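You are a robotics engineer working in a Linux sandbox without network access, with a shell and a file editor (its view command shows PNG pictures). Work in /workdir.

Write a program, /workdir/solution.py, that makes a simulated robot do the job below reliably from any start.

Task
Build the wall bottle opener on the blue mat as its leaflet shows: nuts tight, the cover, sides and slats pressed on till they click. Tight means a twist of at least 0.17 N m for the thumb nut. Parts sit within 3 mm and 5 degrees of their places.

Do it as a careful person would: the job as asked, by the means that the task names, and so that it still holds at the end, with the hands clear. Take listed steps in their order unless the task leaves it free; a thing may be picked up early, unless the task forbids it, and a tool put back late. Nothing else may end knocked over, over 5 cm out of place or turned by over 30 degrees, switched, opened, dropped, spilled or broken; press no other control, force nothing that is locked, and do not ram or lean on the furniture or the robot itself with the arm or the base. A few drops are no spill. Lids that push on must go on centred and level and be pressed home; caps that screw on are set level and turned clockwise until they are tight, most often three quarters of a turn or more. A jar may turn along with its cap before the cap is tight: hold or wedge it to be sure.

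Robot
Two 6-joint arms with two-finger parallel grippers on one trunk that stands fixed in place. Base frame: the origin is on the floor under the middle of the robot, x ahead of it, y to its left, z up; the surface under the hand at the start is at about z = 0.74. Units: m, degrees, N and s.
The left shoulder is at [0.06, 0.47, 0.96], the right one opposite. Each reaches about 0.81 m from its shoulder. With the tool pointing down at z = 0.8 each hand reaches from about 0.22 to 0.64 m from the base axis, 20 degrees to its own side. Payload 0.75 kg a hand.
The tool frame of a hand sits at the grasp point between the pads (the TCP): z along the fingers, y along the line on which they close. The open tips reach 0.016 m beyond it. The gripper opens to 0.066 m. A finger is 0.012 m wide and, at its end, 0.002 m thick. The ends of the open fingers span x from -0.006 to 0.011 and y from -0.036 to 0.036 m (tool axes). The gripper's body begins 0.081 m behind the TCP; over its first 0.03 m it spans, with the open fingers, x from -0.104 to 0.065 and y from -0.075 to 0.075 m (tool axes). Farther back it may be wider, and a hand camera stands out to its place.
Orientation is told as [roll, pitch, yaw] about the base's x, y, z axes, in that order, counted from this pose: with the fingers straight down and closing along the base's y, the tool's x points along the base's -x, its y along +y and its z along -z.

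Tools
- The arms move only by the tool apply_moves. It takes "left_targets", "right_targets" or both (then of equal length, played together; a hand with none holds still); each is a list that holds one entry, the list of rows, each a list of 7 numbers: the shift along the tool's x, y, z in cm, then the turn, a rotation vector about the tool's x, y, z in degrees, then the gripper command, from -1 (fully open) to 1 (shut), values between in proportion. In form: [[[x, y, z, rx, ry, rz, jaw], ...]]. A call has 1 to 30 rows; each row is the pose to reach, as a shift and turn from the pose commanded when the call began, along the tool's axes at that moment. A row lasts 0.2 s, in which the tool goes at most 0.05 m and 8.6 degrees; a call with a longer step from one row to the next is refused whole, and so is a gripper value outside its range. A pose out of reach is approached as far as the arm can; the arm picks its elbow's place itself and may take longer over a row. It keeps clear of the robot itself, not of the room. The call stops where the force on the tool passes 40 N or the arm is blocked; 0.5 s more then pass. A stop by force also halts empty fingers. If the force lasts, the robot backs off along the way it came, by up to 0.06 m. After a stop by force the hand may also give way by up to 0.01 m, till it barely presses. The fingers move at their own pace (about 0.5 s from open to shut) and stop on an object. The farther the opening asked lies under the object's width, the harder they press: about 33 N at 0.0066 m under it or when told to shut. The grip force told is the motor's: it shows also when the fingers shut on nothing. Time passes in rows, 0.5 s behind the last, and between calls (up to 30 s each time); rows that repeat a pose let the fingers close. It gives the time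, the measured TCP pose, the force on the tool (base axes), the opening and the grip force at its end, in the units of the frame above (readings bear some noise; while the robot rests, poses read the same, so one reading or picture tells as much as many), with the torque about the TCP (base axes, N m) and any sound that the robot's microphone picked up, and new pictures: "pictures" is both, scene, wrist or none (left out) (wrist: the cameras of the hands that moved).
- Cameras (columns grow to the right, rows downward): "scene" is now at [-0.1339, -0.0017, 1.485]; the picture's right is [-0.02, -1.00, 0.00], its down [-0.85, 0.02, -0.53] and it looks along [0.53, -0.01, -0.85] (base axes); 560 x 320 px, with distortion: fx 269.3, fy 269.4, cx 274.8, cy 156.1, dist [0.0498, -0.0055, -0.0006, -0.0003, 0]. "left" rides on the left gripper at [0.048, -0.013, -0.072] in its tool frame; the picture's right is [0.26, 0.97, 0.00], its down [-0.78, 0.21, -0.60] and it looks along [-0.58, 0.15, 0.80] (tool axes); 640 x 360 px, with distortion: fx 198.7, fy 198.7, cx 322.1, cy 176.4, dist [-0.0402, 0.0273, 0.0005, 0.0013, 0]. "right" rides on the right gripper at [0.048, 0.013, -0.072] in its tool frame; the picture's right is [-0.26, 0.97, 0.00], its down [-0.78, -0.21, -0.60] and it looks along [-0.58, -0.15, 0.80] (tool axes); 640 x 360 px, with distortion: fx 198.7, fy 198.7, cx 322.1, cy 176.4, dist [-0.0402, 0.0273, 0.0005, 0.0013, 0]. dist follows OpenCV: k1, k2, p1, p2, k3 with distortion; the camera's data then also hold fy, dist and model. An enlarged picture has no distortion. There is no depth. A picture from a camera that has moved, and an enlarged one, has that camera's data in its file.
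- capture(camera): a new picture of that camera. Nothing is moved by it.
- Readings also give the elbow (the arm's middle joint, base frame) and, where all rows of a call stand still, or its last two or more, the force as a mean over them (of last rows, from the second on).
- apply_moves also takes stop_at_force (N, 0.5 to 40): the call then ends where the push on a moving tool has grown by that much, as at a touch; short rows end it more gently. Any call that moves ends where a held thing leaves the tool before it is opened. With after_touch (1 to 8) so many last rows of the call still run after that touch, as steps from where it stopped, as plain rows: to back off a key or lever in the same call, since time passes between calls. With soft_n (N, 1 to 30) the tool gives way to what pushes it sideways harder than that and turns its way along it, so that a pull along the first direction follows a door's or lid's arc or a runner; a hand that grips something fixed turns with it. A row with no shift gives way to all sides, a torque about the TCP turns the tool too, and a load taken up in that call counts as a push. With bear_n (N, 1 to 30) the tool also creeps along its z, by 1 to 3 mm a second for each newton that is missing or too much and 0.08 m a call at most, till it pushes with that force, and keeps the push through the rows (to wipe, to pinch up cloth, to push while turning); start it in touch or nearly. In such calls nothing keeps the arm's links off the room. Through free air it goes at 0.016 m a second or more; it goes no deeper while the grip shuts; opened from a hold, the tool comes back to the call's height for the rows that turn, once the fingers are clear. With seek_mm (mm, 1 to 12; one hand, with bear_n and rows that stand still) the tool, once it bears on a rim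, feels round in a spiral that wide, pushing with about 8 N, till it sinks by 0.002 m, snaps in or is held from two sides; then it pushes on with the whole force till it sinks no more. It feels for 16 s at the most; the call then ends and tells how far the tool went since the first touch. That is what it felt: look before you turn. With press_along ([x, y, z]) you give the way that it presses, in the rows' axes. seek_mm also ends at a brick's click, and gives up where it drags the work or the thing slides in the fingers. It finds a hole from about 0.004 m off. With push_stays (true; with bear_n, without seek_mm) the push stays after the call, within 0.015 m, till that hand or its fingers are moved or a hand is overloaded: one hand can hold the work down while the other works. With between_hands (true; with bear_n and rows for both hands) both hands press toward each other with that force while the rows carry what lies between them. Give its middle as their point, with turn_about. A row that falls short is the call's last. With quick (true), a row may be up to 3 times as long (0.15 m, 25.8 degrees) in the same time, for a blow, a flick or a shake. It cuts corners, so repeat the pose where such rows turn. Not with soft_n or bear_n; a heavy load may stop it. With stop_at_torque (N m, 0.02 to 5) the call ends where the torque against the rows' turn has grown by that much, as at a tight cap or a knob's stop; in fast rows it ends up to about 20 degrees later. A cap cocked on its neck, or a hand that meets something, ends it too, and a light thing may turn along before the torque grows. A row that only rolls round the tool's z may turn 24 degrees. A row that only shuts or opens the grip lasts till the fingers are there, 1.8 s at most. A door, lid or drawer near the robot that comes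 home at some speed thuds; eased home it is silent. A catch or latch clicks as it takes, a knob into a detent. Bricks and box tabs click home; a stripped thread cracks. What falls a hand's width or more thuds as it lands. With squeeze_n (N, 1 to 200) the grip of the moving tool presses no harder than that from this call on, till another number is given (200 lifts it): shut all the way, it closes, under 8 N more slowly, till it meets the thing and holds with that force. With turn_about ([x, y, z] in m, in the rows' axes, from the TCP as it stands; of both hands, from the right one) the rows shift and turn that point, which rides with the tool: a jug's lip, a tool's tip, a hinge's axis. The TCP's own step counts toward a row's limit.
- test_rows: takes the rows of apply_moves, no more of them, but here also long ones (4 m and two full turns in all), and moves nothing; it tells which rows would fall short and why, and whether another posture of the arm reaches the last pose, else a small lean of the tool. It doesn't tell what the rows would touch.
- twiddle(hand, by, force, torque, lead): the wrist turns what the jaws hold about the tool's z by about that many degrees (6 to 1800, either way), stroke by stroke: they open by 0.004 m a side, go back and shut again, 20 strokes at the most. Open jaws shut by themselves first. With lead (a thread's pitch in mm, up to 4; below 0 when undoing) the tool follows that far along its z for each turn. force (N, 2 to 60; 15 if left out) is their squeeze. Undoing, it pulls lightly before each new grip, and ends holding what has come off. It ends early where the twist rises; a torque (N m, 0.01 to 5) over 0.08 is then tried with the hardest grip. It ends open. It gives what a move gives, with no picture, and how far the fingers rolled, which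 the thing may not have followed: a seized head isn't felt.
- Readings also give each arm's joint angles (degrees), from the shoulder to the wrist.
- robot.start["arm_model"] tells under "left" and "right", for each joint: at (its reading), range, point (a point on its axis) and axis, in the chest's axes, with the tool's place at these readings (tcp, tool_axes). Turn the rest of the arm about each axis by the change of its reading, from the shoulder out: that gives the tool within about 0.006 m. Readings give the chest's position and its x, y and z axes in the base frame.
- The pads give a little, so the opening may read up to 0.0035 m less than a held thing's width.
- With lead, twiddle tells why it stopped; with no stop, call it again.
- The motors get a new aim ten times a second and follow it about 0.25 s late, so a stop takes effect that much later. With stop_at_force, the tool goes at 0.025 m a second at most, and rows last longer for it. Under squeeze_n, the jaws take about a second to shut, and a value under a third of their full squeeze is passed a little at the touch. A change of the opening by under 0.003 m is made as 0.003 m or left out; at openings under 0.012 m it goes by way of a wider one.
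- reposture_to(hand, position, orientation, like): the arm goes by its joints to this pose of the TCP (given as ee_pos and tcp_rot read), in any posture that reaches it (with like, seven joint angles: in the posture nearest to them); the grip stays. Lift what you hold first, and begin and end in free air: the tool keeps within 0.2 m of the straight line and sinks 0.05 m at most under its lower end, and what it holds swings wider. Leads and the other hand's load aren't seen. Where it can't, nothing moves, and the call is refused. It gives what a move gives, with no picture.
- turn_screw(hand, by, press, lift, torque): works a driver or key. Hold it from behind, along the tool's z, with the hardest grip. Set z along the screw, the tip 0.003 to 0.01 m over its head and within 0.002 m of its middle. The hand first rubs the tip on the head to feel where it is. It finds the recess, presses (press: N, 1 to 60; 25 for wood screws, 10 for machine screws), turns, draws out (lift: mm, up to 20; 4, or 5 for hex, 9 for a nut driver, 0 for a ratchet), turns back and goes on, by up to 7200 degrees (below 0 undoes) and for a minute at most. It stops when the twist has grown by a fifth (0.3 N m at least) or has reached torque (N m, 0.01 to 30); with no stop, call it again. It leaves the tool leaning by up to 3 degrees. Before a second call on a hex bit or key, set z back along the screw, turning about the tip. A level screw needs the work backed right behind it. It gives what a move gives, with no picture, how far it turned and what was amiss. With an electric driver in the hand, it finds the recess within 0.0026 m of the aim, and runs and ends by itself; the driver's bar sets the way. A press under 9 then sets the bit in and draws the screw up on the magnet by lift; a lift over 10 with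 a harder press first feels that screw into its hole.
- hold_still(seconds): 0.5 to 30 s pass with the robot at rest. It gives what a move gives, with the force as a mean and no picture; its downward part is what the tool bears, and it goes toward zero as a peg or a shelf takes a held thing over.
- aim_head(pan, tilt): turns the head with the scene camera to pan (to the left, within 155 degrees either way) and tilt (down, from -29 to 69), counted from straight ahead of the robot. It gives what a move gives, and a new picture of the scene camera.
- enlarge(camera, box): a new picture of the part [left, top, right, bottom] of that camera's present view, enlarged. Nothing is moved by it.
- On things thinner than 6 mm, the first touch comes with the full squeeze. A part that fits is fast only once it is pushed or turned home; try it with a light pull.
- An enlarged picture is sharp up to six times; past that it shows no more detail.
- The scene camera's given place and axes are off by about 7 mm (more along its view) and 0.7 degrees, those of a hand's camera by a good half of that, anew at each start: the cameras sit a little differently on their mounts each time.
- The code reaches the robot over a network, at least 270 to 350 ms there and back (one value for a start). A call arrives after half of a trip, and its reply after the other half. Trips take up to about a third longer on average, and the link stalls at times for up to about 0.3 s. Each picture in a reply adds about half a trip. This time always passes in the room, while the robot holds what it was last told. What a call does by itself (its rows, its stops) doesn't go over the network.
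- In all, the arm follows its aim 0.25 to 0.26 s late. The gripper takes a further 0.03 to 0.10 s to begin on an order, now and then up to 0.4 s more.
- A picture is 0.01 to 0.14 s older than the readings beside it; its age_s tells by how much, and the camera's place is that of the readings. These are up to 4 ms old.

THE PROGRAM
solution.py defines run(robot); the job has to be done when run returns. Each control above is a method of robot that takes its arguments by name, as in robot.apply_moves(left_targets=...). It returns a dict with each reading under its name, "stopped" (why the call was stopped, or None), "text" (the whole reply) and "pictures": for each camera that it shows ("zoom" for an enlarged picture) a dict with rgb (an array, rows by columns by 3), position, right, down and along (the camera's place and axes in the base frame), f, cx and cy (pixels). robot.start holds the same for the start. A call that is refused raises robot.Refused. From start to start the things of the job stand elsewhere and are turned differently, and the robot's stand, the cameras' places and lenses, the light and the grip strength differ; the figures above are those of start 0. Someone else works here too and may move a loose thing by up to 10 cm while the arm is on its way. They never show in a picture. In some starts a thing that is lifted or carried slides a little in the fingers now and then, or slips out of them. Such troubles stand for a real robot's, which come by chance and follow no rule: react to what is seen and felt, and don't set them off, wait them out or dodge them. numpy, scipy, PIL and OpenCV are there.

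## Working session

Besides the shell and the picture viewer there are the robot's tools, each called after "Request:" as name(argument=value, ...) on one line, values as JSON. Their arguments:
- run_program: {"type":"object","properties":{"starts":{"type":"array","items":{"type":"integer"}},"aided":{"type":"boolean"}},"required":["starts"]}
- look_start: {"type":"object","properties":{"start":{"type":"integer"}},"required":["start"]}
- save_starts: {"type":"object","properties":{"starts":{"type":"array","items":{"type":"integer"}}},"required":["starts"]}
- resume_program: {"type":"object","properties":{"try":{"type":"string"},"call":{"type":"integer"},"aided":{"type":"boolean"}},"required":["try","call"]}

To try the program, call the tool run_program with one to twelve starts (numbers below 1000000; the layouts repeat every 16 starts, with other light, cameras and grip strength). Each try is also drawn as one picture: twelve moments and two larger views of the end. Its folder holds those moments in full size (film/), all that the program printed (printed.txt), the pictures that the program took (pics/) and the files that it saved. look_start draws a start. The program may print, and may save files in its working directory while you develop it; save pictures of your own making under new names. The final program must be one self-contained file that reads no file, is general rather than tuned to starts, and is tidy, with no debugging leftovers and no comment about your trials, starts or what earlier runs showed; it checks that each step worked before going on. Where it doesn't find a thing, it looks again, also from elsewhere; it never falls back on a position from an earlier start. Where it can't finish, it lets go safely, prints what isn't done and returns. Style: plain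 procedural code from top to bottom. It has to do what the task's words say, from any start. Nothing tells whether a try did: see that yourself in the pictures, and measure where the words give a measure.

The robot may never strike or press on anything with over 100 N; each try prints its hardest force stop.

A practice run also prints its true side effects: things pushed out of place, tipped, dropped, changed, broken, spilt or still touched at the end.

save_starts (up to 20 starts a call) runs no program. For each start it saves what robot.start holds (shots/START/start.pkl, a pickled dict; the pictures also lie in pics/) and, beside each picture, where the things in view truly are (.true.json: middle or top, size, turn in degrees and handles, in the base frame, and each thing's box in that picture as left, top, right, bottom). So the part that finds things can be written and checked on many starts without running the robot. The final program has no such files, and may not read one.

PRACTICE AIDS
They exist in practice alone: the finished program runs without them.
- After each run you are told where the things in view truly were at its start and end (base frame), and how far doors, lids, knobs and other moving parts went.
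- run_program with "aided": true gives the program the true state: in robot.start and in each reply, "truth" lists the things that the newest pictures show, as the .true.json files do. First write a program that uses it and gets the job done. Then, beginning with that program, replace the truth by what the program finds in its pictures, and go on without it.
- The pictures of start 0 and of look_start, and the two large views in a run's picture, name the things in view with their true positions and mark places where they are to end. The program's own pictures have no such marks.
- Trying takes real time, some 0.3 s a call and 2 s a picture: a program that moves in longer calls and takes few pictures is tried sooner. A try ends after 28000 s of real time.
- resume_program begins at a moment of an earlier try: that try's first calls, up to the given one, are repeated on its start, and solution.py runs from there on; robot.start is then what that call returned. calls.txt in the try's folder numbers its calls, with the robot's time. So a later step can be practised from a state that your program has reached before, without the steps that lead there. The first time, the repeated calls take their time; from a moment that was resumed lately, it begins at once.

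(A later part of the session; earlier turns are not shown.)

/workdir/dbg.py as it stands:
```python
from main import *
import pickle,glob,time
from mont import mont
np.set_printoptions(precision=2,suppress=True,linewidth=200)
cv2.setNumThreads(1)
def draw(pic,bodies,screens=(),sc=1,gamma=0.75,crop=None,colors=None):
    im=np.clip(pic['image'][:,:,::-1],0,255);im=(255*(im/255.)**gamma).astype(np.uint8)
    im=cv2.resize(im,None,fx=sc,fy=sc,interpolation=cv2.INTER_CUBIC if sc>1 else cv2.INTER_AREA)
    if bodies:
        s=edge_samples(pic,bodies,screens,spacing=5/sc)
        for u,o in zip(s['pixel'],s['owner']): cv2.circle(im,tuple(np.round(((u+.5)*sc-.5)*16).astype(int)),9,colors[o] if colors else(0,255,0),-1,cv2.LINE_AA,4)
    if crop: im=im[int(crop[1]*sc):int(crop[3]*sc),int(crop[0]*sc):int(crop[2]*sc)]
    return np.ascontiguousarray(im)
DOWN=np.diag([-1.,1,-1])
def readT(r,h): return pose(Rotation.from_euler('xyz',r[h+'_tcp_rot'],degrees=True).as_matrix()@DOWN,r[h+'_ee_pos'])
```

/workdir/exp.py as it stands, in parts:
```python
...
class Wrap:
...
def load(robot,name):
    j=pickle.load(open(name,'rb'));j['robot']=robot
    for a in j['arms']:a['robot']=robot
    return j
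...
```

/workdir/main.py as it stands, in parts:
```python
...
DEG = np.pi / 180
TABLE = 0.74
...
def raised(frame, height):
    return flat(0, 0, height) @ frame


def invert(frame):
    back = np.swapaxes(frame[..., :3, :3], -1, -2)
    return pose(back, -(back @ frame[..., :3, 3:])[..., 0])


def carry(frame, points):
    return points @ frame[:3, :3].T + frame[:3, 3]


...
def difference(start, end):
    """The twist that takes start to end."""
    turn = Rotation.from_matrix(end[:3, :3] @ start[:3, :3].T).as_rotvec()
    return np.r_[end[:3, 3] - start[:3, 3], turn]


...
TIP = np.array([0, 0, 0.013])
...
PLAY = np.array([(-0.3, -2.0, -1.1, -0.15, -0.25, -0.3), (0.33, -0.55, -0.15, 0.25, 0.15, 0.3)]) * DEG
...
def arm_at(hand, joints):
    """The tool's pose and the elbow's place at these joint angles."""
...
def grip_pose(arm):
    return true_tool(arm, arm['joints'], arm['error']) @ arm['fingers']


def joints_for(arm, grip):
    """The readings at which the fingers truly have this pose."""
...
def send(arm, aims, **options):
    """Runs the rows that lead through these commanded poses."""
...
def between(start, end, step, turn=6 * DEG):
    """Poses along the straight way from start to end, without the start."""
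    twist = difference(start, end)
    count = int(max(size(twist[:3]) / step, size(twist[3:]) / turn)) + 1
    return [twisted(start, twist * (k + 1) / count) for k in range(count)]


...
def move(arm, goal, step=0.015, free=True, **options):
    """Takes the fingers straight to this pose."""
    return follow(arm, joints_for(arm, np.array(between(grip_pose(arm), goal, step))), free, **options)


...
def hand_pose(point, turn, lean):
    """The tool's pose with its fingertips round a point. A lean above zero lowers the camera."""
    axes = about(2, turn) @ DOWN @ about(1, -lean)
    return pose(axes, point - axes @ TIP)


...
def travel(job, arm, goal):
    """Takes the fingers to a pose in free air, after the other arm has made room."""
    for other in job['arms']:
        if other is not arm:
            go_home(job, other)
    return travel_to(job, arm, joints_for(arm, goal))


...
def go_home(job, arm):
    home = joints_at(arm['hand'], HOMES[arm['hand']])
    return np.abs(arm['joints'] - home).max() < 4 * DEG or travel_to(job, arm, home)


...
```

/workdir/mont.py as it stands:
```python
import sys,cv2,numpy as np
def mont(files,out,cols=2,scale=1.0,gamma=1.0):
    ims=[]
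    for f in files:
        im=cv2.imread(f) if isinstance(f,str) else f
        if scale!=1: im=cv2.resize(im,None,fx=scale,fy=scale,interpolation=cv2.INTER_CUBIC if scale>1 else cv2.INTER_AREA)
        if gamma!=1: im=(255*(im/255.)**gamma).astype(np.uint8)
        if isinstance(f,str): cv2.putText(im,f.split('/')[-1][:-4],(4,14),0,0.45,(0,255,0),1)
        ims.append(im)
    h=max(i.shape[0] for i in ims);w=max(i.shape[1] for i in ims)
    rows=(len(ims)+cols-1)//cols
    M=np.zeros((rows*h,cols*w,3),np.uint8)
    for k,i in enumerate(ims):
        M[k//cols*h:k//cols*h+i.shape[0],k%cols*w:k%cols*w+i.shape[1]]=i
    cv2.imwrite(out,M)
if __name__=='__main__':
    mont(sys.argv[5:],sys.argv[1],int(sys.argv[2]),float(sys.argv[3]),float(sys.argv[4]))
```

View /workdir/v/a.png

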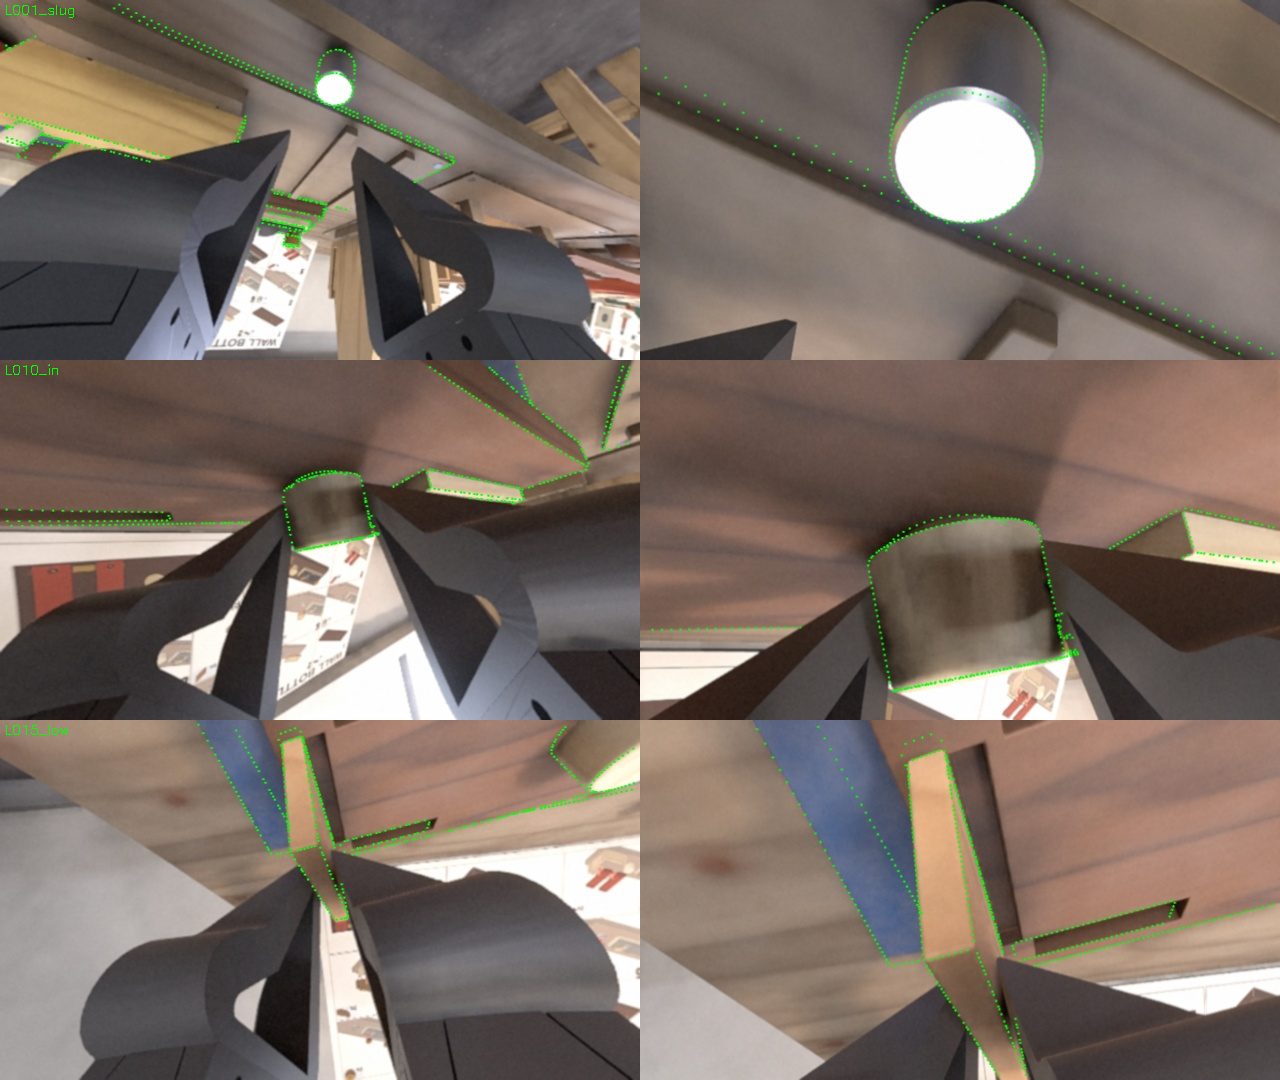

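```bash
cd /workdir; cat > solution.py <<'E'
import sys; sys.path.insert(0,'/workdir')
from exp import *
K=np.array([150,265,227,60,50,20.])
def jac(h,q):
    t0=arm_at(h,q)[0];return np.array([(carry(arm_at(h,q+1e-6*e)[0],TIP)-carry(t0,TIP))/1e-6 for e in np.eye(6)])
def run(robot):
    robot=Wrap(robot);job=load(robot,'/workdir/runs/009_start0/job.pkl');arm=job['arms'][1];arm['play']=PLAY.copy();arm['opening']=0
    go_home(job,arm)
    for turn,lean,z in((0,25,.752),(0,0,.752),(0,-25,.752),(90,25,.752),(0,25,.80),(180,25,.752)):
        o=[]
        for y in(-.2,0.,.1):
            P=[hand_pose(np.array([x,y,z]),turn*DEG,lean*DEG) for x in np.arange(.40,.12,-.01)]
            steps=invert(arm['aim'])@np.array(P);rows=np.column_stack([steps[:,:3,3]*100,Rotation.from_matrix(steps[:,:3,:3]).as_rotvec(degrees=True),np.ones(len(P))]).tolist()
            r=robot.test_rows(right_targets=[rows]);o.append(str(r.get('right hand would fall short'))[:62])
        print(turn,lean,z,o)
    D=[]
    for turn,lean in((45,40),(90,35),(10,20)):
        g=hand_pose(np.array([.50,-.19,TABLE+.0055]),turn*DEG,lean*DEG);assert travel(job,arm,raised(g,.03));move(arm,raised(g,-.001),step=.004);q=joints_for(arm,g);J=jac('right',q)
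        for F in((0,0,4),(0,0,10),(0,0,18),(0,0,25),(6,0,25),(-6,0,25),(0,6,25),(0,-6,25),(0,0,25),(0,0,10)):
            a=q+np.r_[0,PLAY[1,1:3],0,0,0]+J@-np.array(F)/K;r=main.send(arm,between(arm['aim'],arm_at('right',a)[0],.004)+[arm_at('right',a)[0]]*3)
            D.append((turn,F,q,a,arm['joints'],r['right_mean force'],r['right_moment'],jac('right',arm['joints']),difference(g,grip_pose(arm))))
        move(arm,raised(g,.03),free=False)
    pickle.dump(D,open('D.pkl','wb'))
E
cat > stiff.py <<'E'
from dbg import *
D=pickle.load(open(sorted(glob.glob('runs/*/D.pkl'))[-1],'rb'));np.set_printoptions(precision=1)
for d in D[:10]+D[10:14]+D[20:24]:print(d[1],'F',d[5],'lead',(d[3]-d[4])/DEG,'tau',d[7]@-np.array(d[5]),'off',d[8][:3]*1e3)
L=np.array([d[3]-d[4] for d in D]);T=np.array([d[7]@-np.array(d[5]) for d in D]);A=np.eye(3)[np.arange(30)//10]
for j in range(5):
    c=np.linalg.lstsq(np.column_stack([T[:,j],A]),L[:,j],rcond=None)[0];print(j,1/c[0],c[1:]/DEG)
E
```

```text
(no output)
```

Request:
resume_program(try="009_start0", call=34)

```text
start 0: the program ran to its end; ended at 165 s after 60 calls; force stops 0; side effects: none; picture: runs/020_start0/film.png
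truly, at the start (base frame, m): back board middle [0.535, 0.04, 0.766], turned -90.0 degrees; pale plinth middle [0.32, 0.185, 0.757], turned -90.0 degrees; cast opener middle [0.394, 0.184, 0.762], turned -89.0 degrees; crate bottom middle [0.413, 0.04, 0.771], turned -90.0 degrees; magnet slug middle [0.259, 0.128, 0.75], turned -24.0 degrees; thumb nut middle [0.631, 0.213, 0.75], turned -102.0 degrees; crate side middle [0.313, 0.04, 0.777], turned -90.0 degrees; crate slat middle [0.358, -0.044, 0.757], turned -86.0 degrees; thumb nut middle [0.525, 0.255, 0.75], turned -102.0 degrees; crate side middle [0.363, 0.04, 0.777], turned -90.0 degrees; crate slat middle [0.36, -0.14, 0.757], turned -90.0 degrees; magnet cover middle [0.601, -0.193, 0.753], turned 38.0 degrees; end panel middle [0.505, 0.305, 0.874], turned 0.0 degrees; end panel middle [0.505, 0.368, 0.874], turned 0.0 degrees; long divider middle [0.335, 0.408, 0.786], turned -90.0 degrees; short divider middle [0.505, 0.433, 0.781], turned 0.0 degrees
truly, at the end (base frame, m): back board middle [0.535, 0.04, 0.766], turned -90.0 degrees; pale plinth middle [0.32, 0.185, 0.757], turned -90.0 degrees; cast opener middle [0.394, 0.184, 0.762], turned -89.0 degrees; crate bottom middle [0.413, 0.04, 0.771], turned -90.0 degrees; magnet slug middle [0.259, 0.128, 0.75], turned -24.0 degrees; thumb nut middle [0.631, 0.213, 0.75], turned -102.0 degrees; crate side middle [0.313, 0.04, 0.777], turned -90.0 degrees; crate slat middle [0.358, -0.044, 0.757], turned -86.0 degrees; thumb nut middle [0.525, 0.255, 0.75], turned -102.0 degrees; crate side middle [0.363, 0.04, 0.777], turned -90.0 degrees; crate slat middle [0.36, -0.14, 0.757], turned -90.0 degrees; magnet cover middle [0.601, -0.193,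 0.753], turned 38.0 degrees; long divider middle [0.335, 0.408, 0.786], turned -90.0 degrees; end panel middle [0.505, 0.368, 0.874], turned 0.0 degrees; end panel middle [0.505, 0.305, 0.874], turned 0.0 degrees; short divider middle [0.505, 0.433, 0.781], turned 0.0 degrees
0 25 0.752 ['row 14, 15, 16, 17, 18, 19, 20, 21, 22, 23, 24, 25, 26, 27, 28', 'row 14, 15, 16, 17, 18, 19, 20, 21, 22, 23, 24, 25, 26, 27, 28', 'row 1, 2, 3, 4, 5, 6, 7, 14, 15, 16, 17, 18, 19, 20, 21, 22, 2']
0 0 0.752 ['row 19, 20, 21, 22, 23, 24, 25, 26, 27, 28, 29 (row 19: the ar', 'row 18, 19, 20, 21, 22, 23, 24, 25, 26, 27, 28, 29 (row 18: th', 'row 1, 2, 3, 4, 5, 6, 7, 8, 9, 10, 11, 12, 13, 14, 19, 20, 21,']
0 -25 0.752 ['row 23, 24, 25, 26, 27, 28, 29 (row 23: the arm would meet the', 'row 1, 2, 3, 4, 5, 6, 24, 25, 26, 27, 28, 29 (row 1: joint 2 a', 'row 1, 2, 3, 4, 5, 6, 7, 8, 9, 10, 11, 12, 13, 14, 15, 16, 17,']
90 25 0.752 ['row 16, 17, 18, 19, 20, 21, 22, 23, 24, 25, 26, 27, 28, 29 (ro', 'row 16, 17, 18, 19, 20, 21, 22, 23, 24, 25, 26, 27, 28, 29 (ro', 'row 16, 17, 18, 19, 20, 21, 22, 23, 24, 25, 26, 27, 28, 29 (ro']
0 25 0.8 ['row 20, 21, 22, 23, 24, 25, 26, 27, 28, 29 (row 20: the arm wo', 'row 20, 21, 22, 23, 24, 25, 26, 27, 28, 29 (row 20: the arm wo', 'row 1, 2, 3, 4, 5, 20, 21, 22, 23, 24, 25, 26, 27, 28, 29 (row']
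180 25 0.752 ['row 1, 2, 3, 4, 5, 6, 7, 8, 9, 10, 11, 12, 13, 14, 15, 16, 17,', 'row 1, 2, 3, 4, 5, 6, 7, 8, 9, 10, 11, 12, 13, 14, 15, 16, 17,', 'row 1, 2, 3, 4, 5, 6, 7, 8, 9, 10, 11, 12, 13, 14, 15, 16, 17,']
```

```bash
cd /workdir; python3 stiff.py
```

```text
(0, 0, 4) F [3.02, 1.57, 6.55] lead [ 0.1  0.1  0.4 -1.6 -0.3  1. ] tau [ 0.2  4.3  3.4 -0.3 -0.4  0. ] off [3.2 0.7 3.6]
(0, 0, 10) F [0.86, -0.05, 13.12] lead [ 0.1  0.8  1.   0.3 -0.7 -0.6] tau [ 0.3  7.3  4.3 -0.4 -0.7  0. ] off [3.3 0.7 3.7]
(0, 0, 18) F [-0.04, 0.49, 20.97] lead [-0.   1.8  1.5 -1.4 -1.1  0.9] tau [-0.2 11.5  6.5 -0.6 -1.4  0. ] off [3.3 0.6 3.7]
(0, 0, 25) F [0.83, 0.81, 24.08] lead [-0.1  2.7  2.1 -0.5 -1.2 -0.4] tau [-0.1 13.4  7.9 -0.7 -1.5  0. ] off [3.1 0.6 3.8]
(6, 0, 25) F [7.01, 3.42, 22.46] lead [ 0.6  3.   2.6 -0.8 -0.5 -0.1] tau [ 0.5 13.9 10.  -1.  -1.3  0. ] off [3.1 0.3 4. ]
(-6, 0, 25) F [-2.95, 1.04, 23.44] lead [-1.   2.4  1.6 -0.3 -1.4 -0.4] tau [-1.4 12.4  6.4 -0.6 -1.9  0. ] off [3.  0.8 3.5]
(0, 6, 25) F [4.22, 8.11, 20.25] lead [-1.4  2.9  2.2 -2.  -1.8  1.2] tau [-2.4 12.6  9.3 -0.8 -2.3  0. ] off [2.8 0.7 3.8]
(0, -6, 25) F [-0.4, -2.4, 22.09] lead [ 1.2  2.5  1.8 -0.7 -0.6  0.3] tau [ 1.  11.7  6.2 -0.6 -1.   0. ] off [3.4 0.4 4. ]
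(0, 0, 25) F [1.3, 0.41, 26.22] lead [-0.1  2.6  2.  -1.9 -1.3  1. ] tau [ 0.2 14.6  8.6 -0.8 -1.6  0. ] off [3.1 0.5 3.6]
(0, 0, 10) F [3.23, 2.48, 9.79] lead [ 0.   0.9  1.  -0.3 -0.5  0.1] tau [-0.2  6.2  4.6 -0.5 -0.7  0. ] off [3.2 0.8 3.8]
(0, 0, 4) F [1.47, -0.06, 10.43] lead [ 0.1  0.1  0.2 -0.7 -0.4  0.5] tau [ 0.5  5.8  3.2 -1.  -0.   0. ] off [1.1 0.1 3. ]
(0, 0, 10) F [2.21, 0.26, 16.53] lead [ 0.1  0.9  0.4 -1.1 -0.4  0.4] tau [ 0.5  9.1  5.1 -1.6 -0.1  0. ] off [ 1.2 -0.1  3. ]
(0, 0, 18) F [-0.79, -1.42, 24.72] lead [ 0.1  1.9  0.8 -1.8 -0.6  0.3] tau [ 0.4 12.7  6.  -2.  -0.9  0. ] off [ 1.2 -0.1  3.2]
(0, 0, 25) F [2.78, -0.48, 31.88] lead [ 0.1  2.7  1.4 -2.2 -0.9  0.1] tau [ 1.  17.2  9.2 -2.8 -0.4  0. ] off [ 1.2 -0.1  3.2]
(0, 0, 4) F [1.93, 1.83, 10.72] lead [-0.  -0.   0.3  0.3 -0.1 -0.1] tau [-0.3  6.3  4.1  0.3  1.1  0. ] off [ 0.4 -0.3  1.1]
(0, 0, 10) F [1.7, 1.77, 14.82] lead [ 0.   0.8  0.5  0.5  0.5 -0.2] tau [-0.3  8.5  5.2  0.4  1.2  0. ] off [ 0.4 -0.5  1.2]
(0, 0, 18) F [5.64, 4.02, 19.99] lead [0.1 1.7 1.1 0.5 1.  0. ] tau [-0.3 12.2  8.5  0.7  2.4  0. ] off [ 0.5 -0.8  1.3]
(0, 0, 25) F [5.97, 4.4, 25.39] lead [ 0.1  2.6  1.6  0.7  1.3 -0.1] tau [-0.3 15.2 10.2  0.9  2.7  0. ] off [ 0.5 -0.9  1.5]
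0 89.81796277619563 [ 0.1 -0.1  0.1]
1 226.2664984803995 [-0.8 -1.4 -1.3]
2 267.6938165457274 [ 0.2 -0.3 -0.3]
3 66.781499514814 [-0.4  0.2 -0.1]
4 118.25165650049301 [-0.3 -0.2  0. ]
```

```bash
cd /workdir; ls; wc -l src/*.py exp.py; cat src/a_geometry.py
```

```text
__pycache__
ba.pkl
ba.py
ba2.py
band.py
body.py
build.py
col.py
dbg.py
dev.py
err.py
exp.py
fing.py
kin.py
lay.py
main.py
mont.py
mv.py
mv2.py
mv3.py
mv4.py
pics
rect.py
runs
shots
solution.py
src
start0
stiff.py
t1.py
t2.py
t_dbg.py
t_find.py
t_plan.py
v
vis.py
  266 src/a_geometry.py
  175 src/b_vision.py
  241 src/c_find.py
  194 src/d_arms.py
  143 src/e_plan.py
  125 src/f_look.py
   56 src/g_skills.py
   89 exp.py
 1289 total
"""Builds the wall bottle opener on the blue mat, in the order of its leaflet.

Things are found and measured by fitting the edges of their shapes to the pictures. Each picture of
a hand camera also teaches the program how that arm's true pose differs from its readings.
Lengths are in metres and angles in radians; only the shapes are given in millimetres.
"""
import itertools

import cv2
import numpy as np
from scipy.spatial import ConvexHull
from scipy.spatial.transform import Rotation

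MM = 0.001
DEG = np.pi / 180
TABLE = 0.74
UP = np.array([0.0, 0.0, 1.0])
HANDS = ('left', 'right')


# ---------------------------------------------------------------- rigid motions

def pose(turn=np.eye(3), place=(0, 0, 0)):
    turn = np.asarray(turn)
    out = np.zeros(turn.shape[:-2] + (4, 4))
    out[..., :3, :3], out[..., :3, 3], out[..., 3, 3] = turn, place, 1
    return out


def rotation(vector):
    return Rotation.from_rotvec(vector).as_matrix()


def about(axis, angle):
    """Rotation matrices about the x, y or z axis (0, 1, 2), for one angle or an array of them."""
    i, j = (axis + 1) % 3, (axis + 2) % 3
    out = np.zeros(np.shape(angle) + (3, 3))
    out[..., axis, axis] = 1
    out[..., i, i] = out[..., j, j] = np.cos(angle)
    out[..., j, i], out[..., i, j] = np.sin(angle), -np.sin(angle)
    return out


def flat(x, y, z, yaw=0.0):
    return pose(about(2, yaw), (x, y, z))


def raised(frame, height):
    return flat(0, 0, height) @ frame


def invert(frame):
    back = np.swapaxes(frame[..., :3, :3], -1, -2)
    return pose(back, -(back @ frame[..., :3, 3:])[..., 0])


def carry(frame, points):
    return points @ frame[:3, :3].T + frame[:3, 3]


def twisted(frame, twist, pivot=None):
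    """The frame shifted by twist[:3] and turned by twist[3:] about the pivot (its origin if none)."""
    pivot = frame[:3, 3] if pivot is None else pivot
    turn = rotation(twist[3:])
    return pose(turn @ frame[:3, :3], pivot + turn @ (frame[:3, 3] - pivot) + twist[:3])


def difference(start, end):
    """The twist that takes start to end."""
    turn = Rotation.from_matrix(end[:3, :3] @ start[:3, :3].T).as_rotvec()
    return np.r_[end[:3, 3] - start[:3, 3], turn]


def size(vector):
    return float(np.linalg.norm(vector))


def yaw_of(frame):
    return np.arctan2(frame[1, 0], frame[0, 0])


def spread(shift=0.0, height=0.0, tilt=0.0, yaw=0.0):
    """Columns of twists, each as large as the doubt about a pose in that direction."""
    sizes = np.array([shift, shift, height, tilt, tilt, yaw])
    return np.diag(sizes)[:, sizes > 0]


# ---------------------------------------------------------------- shapes

def straight_edge(start, end, normals, gap):
    start, end = np.array(start, float), np.array(end, float)
    length = size(end - start)
    count = max(1, round(length / gap))
    along = (end - start) / length
    points = start + np.outer(0.7 + (np.arange(count) + 0.5) / count * (length - 1.4), along)
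    return np.hstack([points, np.tile(np.r_[along, normals[0], normals[1]], (count, 1))])


def round_edge(x, y, radius, z, facing, outer, gap):
    angle = np.linspace(0, 2 * np.pi, max(14, round(8 * radius / gap)), endpoint=False)
    out = np.column_stack([np.cos(angle), np.sin(angle), 0 * angle])
    face = np.tile(UP * facing, (len(angle), 1))
    return np.hstack([out * radius + (x, y, z), np.cross(UP, out), face, out if outer else face])


def box_edges(low, high, top_only, gap):
    edges = []
    for i, a, b in np.ndindex(3, 2, 2):
        j, k = (i + 1) % 3, (i + 2) % 3
        start = low.copy()
        start[j], start[k] = (low, high)[a][j], (low, high)[b][k]
        end = start.copy()
        end[i] = high[i]
        if not top_only:
            edges.append(straight_edge(start, end, (np.eye(3)[j] * (2 * a - 1), np.eye(3)[k] * (2 * b - 1)), gap))
        elif i < 2 and start[2] == high[2]:
            edges.append(straight_edge(start, end, (UP, UP), gap))
    return edges


def make_shape(*pieces, gap=1.2):
    """Edge points and convex solids of a list of pieces.

    box: a solid with edges; block: one without; rim: only the top edges of a box; rod: an upright
    cylinder; hole: a circle on a face that looks up or down; wire: one edge; hull: a solid round points.
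    """
    edges, rods, corners = [np.zeros((0, 12))], [], []
    for kind, *numbers in pieces:
        numbers = np.array(numbers, float)
        if kind in ('box', 'block', 'rim'):
            low, high = numbers[0::2], numbers[1::2]
            if kind != 'block':
                edges += box_edges(low, high, kind == 'rim', gap)
            if kind != 'rim':
                corners.append(np.array([np.where(pick, high, low) for pick in np.ndindex(2, 2, 2)]))
        elif kind == 'rod':
            x, y, radius, low, high, bevel = numbers
            edges += [round_edge(x, y, radius - 0.3 * bevel, high - 0.3 * bevel, 1, True, gap),
                      round_edge(x, y, radius, low, -1, True, gap)]
            rods.append(np.array([x, y, radius, low, high - bevel]) * MM)
            ring = about(2, np.arange(12) * np.pi / 6) @ (radius, 0, 0)
            corners.append(np.vstack([ring + (x, y, low), ring + (x, y, high)]))
        elif kind == 'hole':
            edges.append(round_edge(*numbers, False, gap))
        elif kind == 'wire':
            edges.append(straight_edge(*numbers, (UP, -UP), gap))
        else:
            corners.append(numbers)
    edges = np.vstack(edges)
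    edges[:, :3] *= MM
    solids = [(np.unique(ConvexHull(c * MM).equations.round(7), axis=0), c.min(0) * MM, c.max(0) * MM) for c in corners]
    every = np.vstack(corners) * MM
    return {'edges': edges, 'gap': gap * MM, 'rods': rods, 'solids': solids, 'corners': every,
            'middle': (every.min(0) + every.max(0)) / 2, 'radius': size(np.ptp(every, axis=0)) / 2}


def both_faces(x, y, radius, top):
    return ('hole', x, y, radius, top, 1), ('hole', x, y, radius, 0, -1)


RACK_TOP, SLOT_DEPTH = 0.018, 0.0115
SHAPES = {
    'bench': make_shape(
        ('rim', -75, 75, -180, 180, 0, 2), ('box', -255, -95, -205, 215, 0, 4),
        ('block', -75, 75, -180, 180, -9, 2),
        ('block', -250, -100, 167, 177, 0, 12), ('block', -250, -100, 113, 123, 0, 12),
        ('block', -153, -143, -200, -80, 0, 12), ('block', -207, -197, -200, -80, 0, 12),
        ('block', -242, -106, -46, 46, 0, 18), gap=3),
    'board': make_shape(
        ('box', -164.8, 164.8, -55.8, 55.8, 0, 19.7), ('rim', 142.7, 151.6, -36.7, 36.7, 0, 19.8),
        ('rim', 77.5, 138.5, 36.7, 49.3, 0, 19.8), ('rim', 77.5, 138.5, -49.3, -36.7, 0, 19.8),
        ('rod', 16, 0, 13.3, 20, 28, 0.8), ('hole', 16, 0, 10.4, 27.5, 1),
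        ('rod', -135, 0, 2.7, 20, 49, 1), ('rod', -45, 0, 2.7, 20, 49, 1), gap=2),
    'plinth': make_shape(('box', -64, 64, -26, 26, 0, 10), *both_faces(-45, 0, 3.5, 10), *both_faces(45, 0, 3.5, 10)),
    'opener': make_shape(
        ('box', -58, 58, -21, 21, 0, 5), *both_faces(-45, 0, 3.5, 5), *both_faces(45, 0, 3.5, 5),
        ('hull', (-23, -5, 5), (-23, 5, 5), *[(x, y, z) for x, w, h in ((-12, 16, 16), (9, 19, 21))
                                              for y, z in ((-w, 5), (-0.65 * w, h), (0.65 * w, h), (w, 5))]),
        ('rim', 20, 24, -12.5, 12.5, 5, 12), ('block', 20, 24, -12.5, 12.5, 5, 12)),
    'nut': make_shape(('rod', 0, 0, 11.8, 8, 21, 0), ('rod', 0, 0, 7.6, 0, 8, 0), *both_faces(0, 0, 3, 21)),
    'slug': make_shape(('rod', 0, 0, 10, 0, 20, 1)),
    'cover': make_shape(('rod', 0, 0, 18, 0, 26, 1)),
    'bottom': make_shape(('box', -36, 36, -4, 4, 0, 49)),
    'side': make_shape(('box', -48, 48, -6, 6, 8, 52.5), ('box', -30, 30, -6, 6, 0, 8),
                       ('rod', -29, 0, 3, 52.5, 61, 1), ('rod', 29, 0, 3, 52.5, 61, 1)),
    'slat': make_shape(('box', -17, 17, -54, 54, 0, 10), *both_faces(0, -43, 3.3, 10), *both_faces(0, 43, 3.3, 10)),
}

# What else stands on the table, seen from the mat's middle: the next kit and the leaflet.
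SURROUNDINGS = make_shape(
    ('block', -295, 600, -268, 900, -40, 0), ('block', -257, 85, 243, 700, -9, 4),
    ('block', -88, 28, 246, 520, 0, 26), ('block', -127, 67, 257, 470, 20, 127),
    ('hull', *[(x, y, z) for y in (257, 336) for x, z in ((-102, 125), (42, 125), (-57, 262), (-3, 262))]),
    ('block', -215, -185, 262, 480, 0, 88),
    ('hull', *[(x, y, z) for y in (-240, 240) for x, z in ((160, 0), (400, 0), (250, 270), (400, 270))]))

# One finger in the tool's frame, with y counted from its gripping face.
FINGER_WIRES = [((4.85, -0.1, 16), (-4.85, -0.1, 16)), ((-5, 0, 15), (-17.7, 3.5, -20)), ((5.15, 3.4, 15), (12.3, 18.4, -20)),
                ((-0.9, 2.1, -3), (4.6, 4.7, -30)), ((-1.6, 2, -3), (-11.2, 4.7, -30))]
FINGER_HULLS = [[(x, y, z) for x, z, inner, outer in ((5, 16, 0, 3), (-5, 16, 0, 3), (16.2, -38, 5.6, 26.3), (-24.4, -38, 5.6, 26.3))
                 for y in (inner, outer)],
                [(x, y, z) for y in (6, 31) for x, z in ((16, -39), (25, -51), (26.5, -58), (24, -66), (28, -85), (-28, -85), (-25, -39))]]


def finger_shape(opening):
    """Both fingers in the tool's frame, at this opening."""
    pieces = []
    for side in (-1, 1):
        def at(*points):
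            return [(x, side * (opening / 2 / MM + y), z) for x, y, z in points]
        pieces += [('wire', *at(*wire)) for wire in FINGER_WIRES]
        pieces += [('hull', *at(*hull)) for hull in FINGER_HULLS]
    return make_shape(*pieces)


def outline(shape, eye):
    """Points and directions of those edges of a shape that face the eye, all in the shape's frame."""
    edges = shape['edges']
    ray = eye - edges[:, :3]
    facing = ((ray * edges[:, 6:9]).sum(1) > 0) | ((ray * edges[:, 9:]).sum(1) > 0)
    parts, shown = [edges[:, :6]], [facing]
    for x, y, radius, low, high in shape['rods']:
        away = np.hypot(eye[0] - x, eye[1] - y)
        heights = np.linspace(low + MM, high - MM, max(2, round((high - low) / shape['gap'])))
        for side in (-1, 1):
            angle = np.arctan2(eye[1] - y, eye[0] - x) + side * np.arccos(min(1, radius / away))
            line = np.tile([x + radius * np.cos(angle), y + radius * np.sin(angle), 0, 0, 0, 1], (len(heights), 1))
            line[:, 2] = heights
            parts.append(line)
            shown.append(np.full(len(heights), away > 1.3 * radius))
    index = np.nonzero(np.concatenate(shown))[0]
    edges = np.vstack(parts)[index]
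    return edges[:, :3], edges[:, 3:], index


def hidden(points, eye, body):
    """Which points the body hides from the eye."""
    back = invert(body['pose'])
    eye = carry(back, eye)
    rays = carry(back, points) - eye
    out = np.zeros(len(points), bool)
    for planes, _, _ in body['shape']['solids']:
        rate = rays @ planes[:, :3].T + 1e-12
        share = -(planes[:, :3] @ eye + planes[:, 3] + 0.0004) / rate
        out |= np.where(rate < 0, share, 0).max(1) < np.minimum(np.where(rate > 0, share, 1).min(1), 1)
    return out


def distance(points, bodies, limit=0.07):
    """How far each point is from the nearest body, up to the limit; below zero inside one."""
    every = points.reshape(-1, 3)
    out = np.full(len(every), limit)
    for body in bodies:
        local = carry(invert(body['pose']), every)
        shape = body['shape']
        around = np.nonzero(((local - shape['middle']) ** 2).sum(1) < (shape['radius'] + limit) ** 2)[0]
        local = local[around]
        for planes, low, high in shape['solids']:
            outside = np.linalg.norm(np.maximum(np.maximum(low - local, local - high), 0), axis=1)
            near = outside < out[around]
            depth = (local[near] @ planes[:, :3].T + planes[:, 3]).max(1)
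            depth = np.where(depth > 0, np.maximum(depth, outside[near]), depth)
            out[around[near]] = np.minimum(out[around[near]], depth)
    return out.reshape(points.shape[:-1])
```

```bash
cd /workdir; cat src/b_vision.py
```

```text
# ---------------------------------------------------------------- fitting shapes to pictures

# Rounds of a fit: how far edges are looked for, and how far off they may lie in each step (pixels).
ROUNDS = ((8, (4, 3, 2.5)), (6, (2.5, 2, 1.5)), (4, (1.2, 1, 1)))
FINER = ROUNDS[1:]


def picture_of(raw):
    axes = Rotation.from_matrix(np.column_stack([raw['right'], raw['down'], raw['along']])).as_matrix()
    return {'pose': pose(axes, raw['position']), 'focal': np.array([raw['f'], raw.get('fy', raw['f'])]),
            'centre': np.array([raw['cx'], raw['cy']]), 'lens': raw.get('dist', [0] * 5),
            'image': cv2.GaussianBlur(raw['rgb'].astype(np.float32), (0, 0), 0.7)}


def project(picture, points):
    local = carry(invert(picture['pose']), points)
    depth = np.maximum(local[..., 2], 1e-4)
    x, y = np.clip(local[..., 0] / depth, -2.2, 2.2), np.clip(local[..., 1] / depth, -2.2, 2.2)
    k1, k2, p1, p2, k3 = picture['lens']
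    r = x * x + y * y
    scale = 1 + r * (k1 + r * (k2 + r * k3))
    bent = np.stack([x * scale + 2 * p1 * x * y + p2 * (r + 2 * x * x),
                     y * scale + p1 * (r + 2 * y * y) + 2 * p2 * x * y], -1)
    return bent * picture['focal'] + picture['centre'], depth


def in_frame(picture, pixels, depth, border=4):
    height, width = picture['image'].shape[:2]
    return (depth > 0.02) & (pixels > border).all(-1) & (pixels < (width - 1 - border, height - 1 - border)).all(-1)


def edge_samples(picture, bodies, screens=(), spacing=5):
    """Evenly spaced edge points of the bodies that the picture should show, past the screens."""
    eye = picture['pose'][:3, 3]
    columns = []
    for number, body in enumerate(bodies):
        points, along, index = outline(body['shape'], carry(invert(body['pose']), eye))
        columns.append((carry(body['pose'], points), along @ body['pose'][:3, :3].T * body['shape']['gap'],
                        index, np.full(len(index), number)))
    points, along, index, owner = map(np.concatenate, zip(*columns))
    pixels, depth = project(picture, points)
    step = (project(picture, points + 0.05 * along)[0] - pixels) / 0.05
    length = np.linalg.norm(step, axis=1) + 1e-9
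    keep = np.nonzero(in_frame(picture, pixels, depth) & (index * 0.618 % 1 < length / spacing - 1e-6))[0]
    for body in [*bodies, *screens]:
        keep = keep[~hidden(points[keep], eye, body)]
    normal = step[keep, ::-1] * (1, -1) / length[keep, None]
    return {'point': points[keep], 'pixel': pixels[keep], 'normal': normal, 'depth': depth[keep],
            'owner': owner[keep], 'index': index[keep]}


def colours_at(picture, pixels):
    return cv2.remap(picture['image'], pixels.astype(np.float32), None, cv2.INTER_LINEAR, borderMode=cv2.BORDER_REPLICATE)


def edges_across(picture, samples, reach):
    """Places and strengths (0 to 1) of the picture's edges along each sample's normal."""
    pixel, normal = samples['pixel'][:, None], samples['normal'][:, None]
    if not len(pixel):
        return np.zeros((2, 0, 2 * reach + 1))
    line = pixel + np.arange(-reach - 2, reach + 3)[:, None] * normal
    colour = sum(colours_at(picture, line + side * normal[..., ::-1] * (-1, 1)) for side in (-1.3, 0, 1.3)) / 3
    change = np.linalg.norm(colour[:, 2:] - colour[:, :-2], axis=2) / 2
    before, here, after = change[:, :-2], change[:, 1:-1], change[:, 2:]
    peak = (here > before) & (here >= after)
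    place = np.arange(-reach, reach + 1) + 0.5 * peak * (before - after) / np.minimum(before - 2 * here + after, -1e-6)
    contrast = (here / (colour[:, 2:-2].mean(2) + 30)) ** 2
    return place, peak * contrast / (contrast + 0.04 ** 2)


def pixel_motion(picture, points, pivot, twists):
    """How the points move in the picture for each of the twists about the pivot."""
    local = carry(invert(picture['pose']), points)
    move = (twists[:3].T + np.cross(twists[3:].T, (points - pivot)[:, None])) @ picture['pose'][:3, :3]
    return (move[..., :2] - move[..., 2:] * (local[:, :2] / local[:, 2:])[:, None]) / local[:, 2:, None] * picture['focal']


def edge_maps(picture, blur):
    """Half-size maps of the edges' strength for twelve directions."""
    if 'edges' not in picture:
        image = picture['image']
        dx, dy = cv2.Sobel(image, -1, 1, 0) / 8, cv2.Sobel(image, -1, 0, 1) / 8
        xx, xy, yy = (dx * dx).sum(2), (dx * dy).sum(2), (dy * dy).sum(2)
        contrast = (xx + yy) / (image.mean(2) + 30) ** 2
        strength, angle = contrast / (contrast + 0.05 ** 2), np.arctan2(2 * xy, xx - yy)
        picture['edges'] = [cv2.pyrDown(strength * np.exp(6 * (np.cos(angle - k * np.pi / 6) - 1))) for k in range(12)]
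    if blur not in picture:
        picture[blur] = np.stack([cv2.GaussianBlur(layer, (0, 0), blur / 2) for layer in picture['edges']]) * (blur + 1) / 2
    return picture[blur]


def edge_support(maps, pixels, normals):
    """The mean of the maps over each row of pixels."""
    layer = np.round(np.arctan2(normals[:, 1], normals[:, 0]) / (np.pi / 12)).astype(int) % 12
    column = np.clip(pixels[..., 0] / 2 + 0.5, 0, maps.shape[2] - 1).astype(int)
    row = np.clip(pixels[..., 1] / 2 + 0.5, 0, maps.shape[1] - 1).astype(int)
    return maps[layer, row, column].mean(-1)


def mover(members, twists, pivot=None):
    """Bodies and pictures that move as one, and the doubt about their pose."""
    pivot = members[0]['pose'][:3, 3] if pivot is None else pivot
    return {'members': members, 'twists': twists, 'pivot': pivot.copy(), 'moved': np.zeros(twists.shape[1])}


def shift_mover(group, amount):
    twist = group['twists'] @ amount
    for member in group['members']:
        member['pose'] = twisted(member['pose'], twist, group['pivot'])
    group['pivot'] += twist[:3]
    group['moved'] += amount


def sample_motion(picture, bodies, samples, group):
    members = [id(member) for member in group['members']]
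    sense = np.array([id(body) in members for body in bodies], float) - (id(picture) in members)
    return pixel_motion(picture, samples['point'], group['pivot'], group['twists']) * sense[samples['owner'], None, None]


def rough_fit(picture, bodies, screens, group):
    """Moves a group to the best of many random poses within its doubt, then searches ever closer."""
    samples = edge_samples(picture, bodies, screens, spacing=5 if len(bodies) == 1 else 11)
    if len(samples['pixel']) < 12:
        return
    motion = sample_motion(picture, bodies, samples, group)
    count = motion.shape[1]
    doubt = np.median(np.linalg.norm(motion, axis=(1, 2)))
    random = np.random.default_rng(0)
    best, scatter = np.zeros(count), 1.3 * np.eye(count)
    for blur, tries in ((10, 2500), (6, 1500), (3, 600), (2, 300)):
        if blur > max(doubt, 3):
            continue
        maps, tries = edge_maps(picture, blur), tries * count // 6
        for _ in range(2):
            guesses = best + random.standard_normal((tries, count)) @ scatter.T
            guesses[0] = best
            pixels = samples['pixel'] + np.tensordot(guesses, motion, (1, 1))
            merit = edge_support(maps, pixels, samples['normal']) - 0.006 * ((guesses + group['moved']) ** 2).sum(1)
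            leaders = guesses[np.argsort(-merit)[:max(14, tries // 40)]]
            best = leaders[0]
            scatter = np.linalg.cholesky((leaders - best).T @ (leaders - best) / len(leaders) + 1e-4 * np.eye(count))
    shift_mover(group, best)


def fine_fit(pictures, bodies, screens, groups, rounds=ROUNDS):
    """Least-squares fit of the groups' poses. Notes in each body how many of its edge points were in
    view and how well they match, and in each group the doubt that is left."""
    ends = np.cumsum([0] + [len(group['moved']) for group in groups])
    for reach, widths in rounds:
        columns = []
        for picture in pictures:
            samples = edge_samples(picture, bodies, screens)
            motion = np.hstack([sample_motion(picture, bodies, samples, group) for group in groups])
            noise = np.hypot(1, 0.0003 * picture['focal'][0] / samples['depth'])
            columns.append(((motion * samples['normal'][:, None]).sum(2), noise, samples['owner'],
                            *edges_across(picture, samples, reach)))
        slope, noise, owner, place, strength = map(np.concatenate, zip(*columns))
        moved = np.concatenate([group['moved'] for group in groups])
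        step = np.zeros(len(moved))
        for width in widths:
            scale = np.maximum(width, 0.8 * noise)[:, None]
            merit = strength * np.exp(-0.5 * ((place - (slope @ step)[:, None]) / scale) ** 2)
            match = merit.max(1)
            weighted = slope.T * (0.5 * match / noise ** 2)
            doubt = np.linalg.inv(weighted @ slope + np.eye(len(moved)))
            step = doubt @ (weighted @ place[np.arange(len(place)), merit.argmax(1)] - moved)
        for group, first, last in zip(groups, ends, ends[1:]):
            shift_mover(group, step[first:last])
            group['doubt'] = doubt[first:last, first:last]
    for number, body in enumerate(bodies):
        body['seen'] = int((owner == number).sum())
        body['match'] = match[owner == number].sum() / max(body['seen'], 1)
    return match.sum() / max(len(match), 1), len(match)
```

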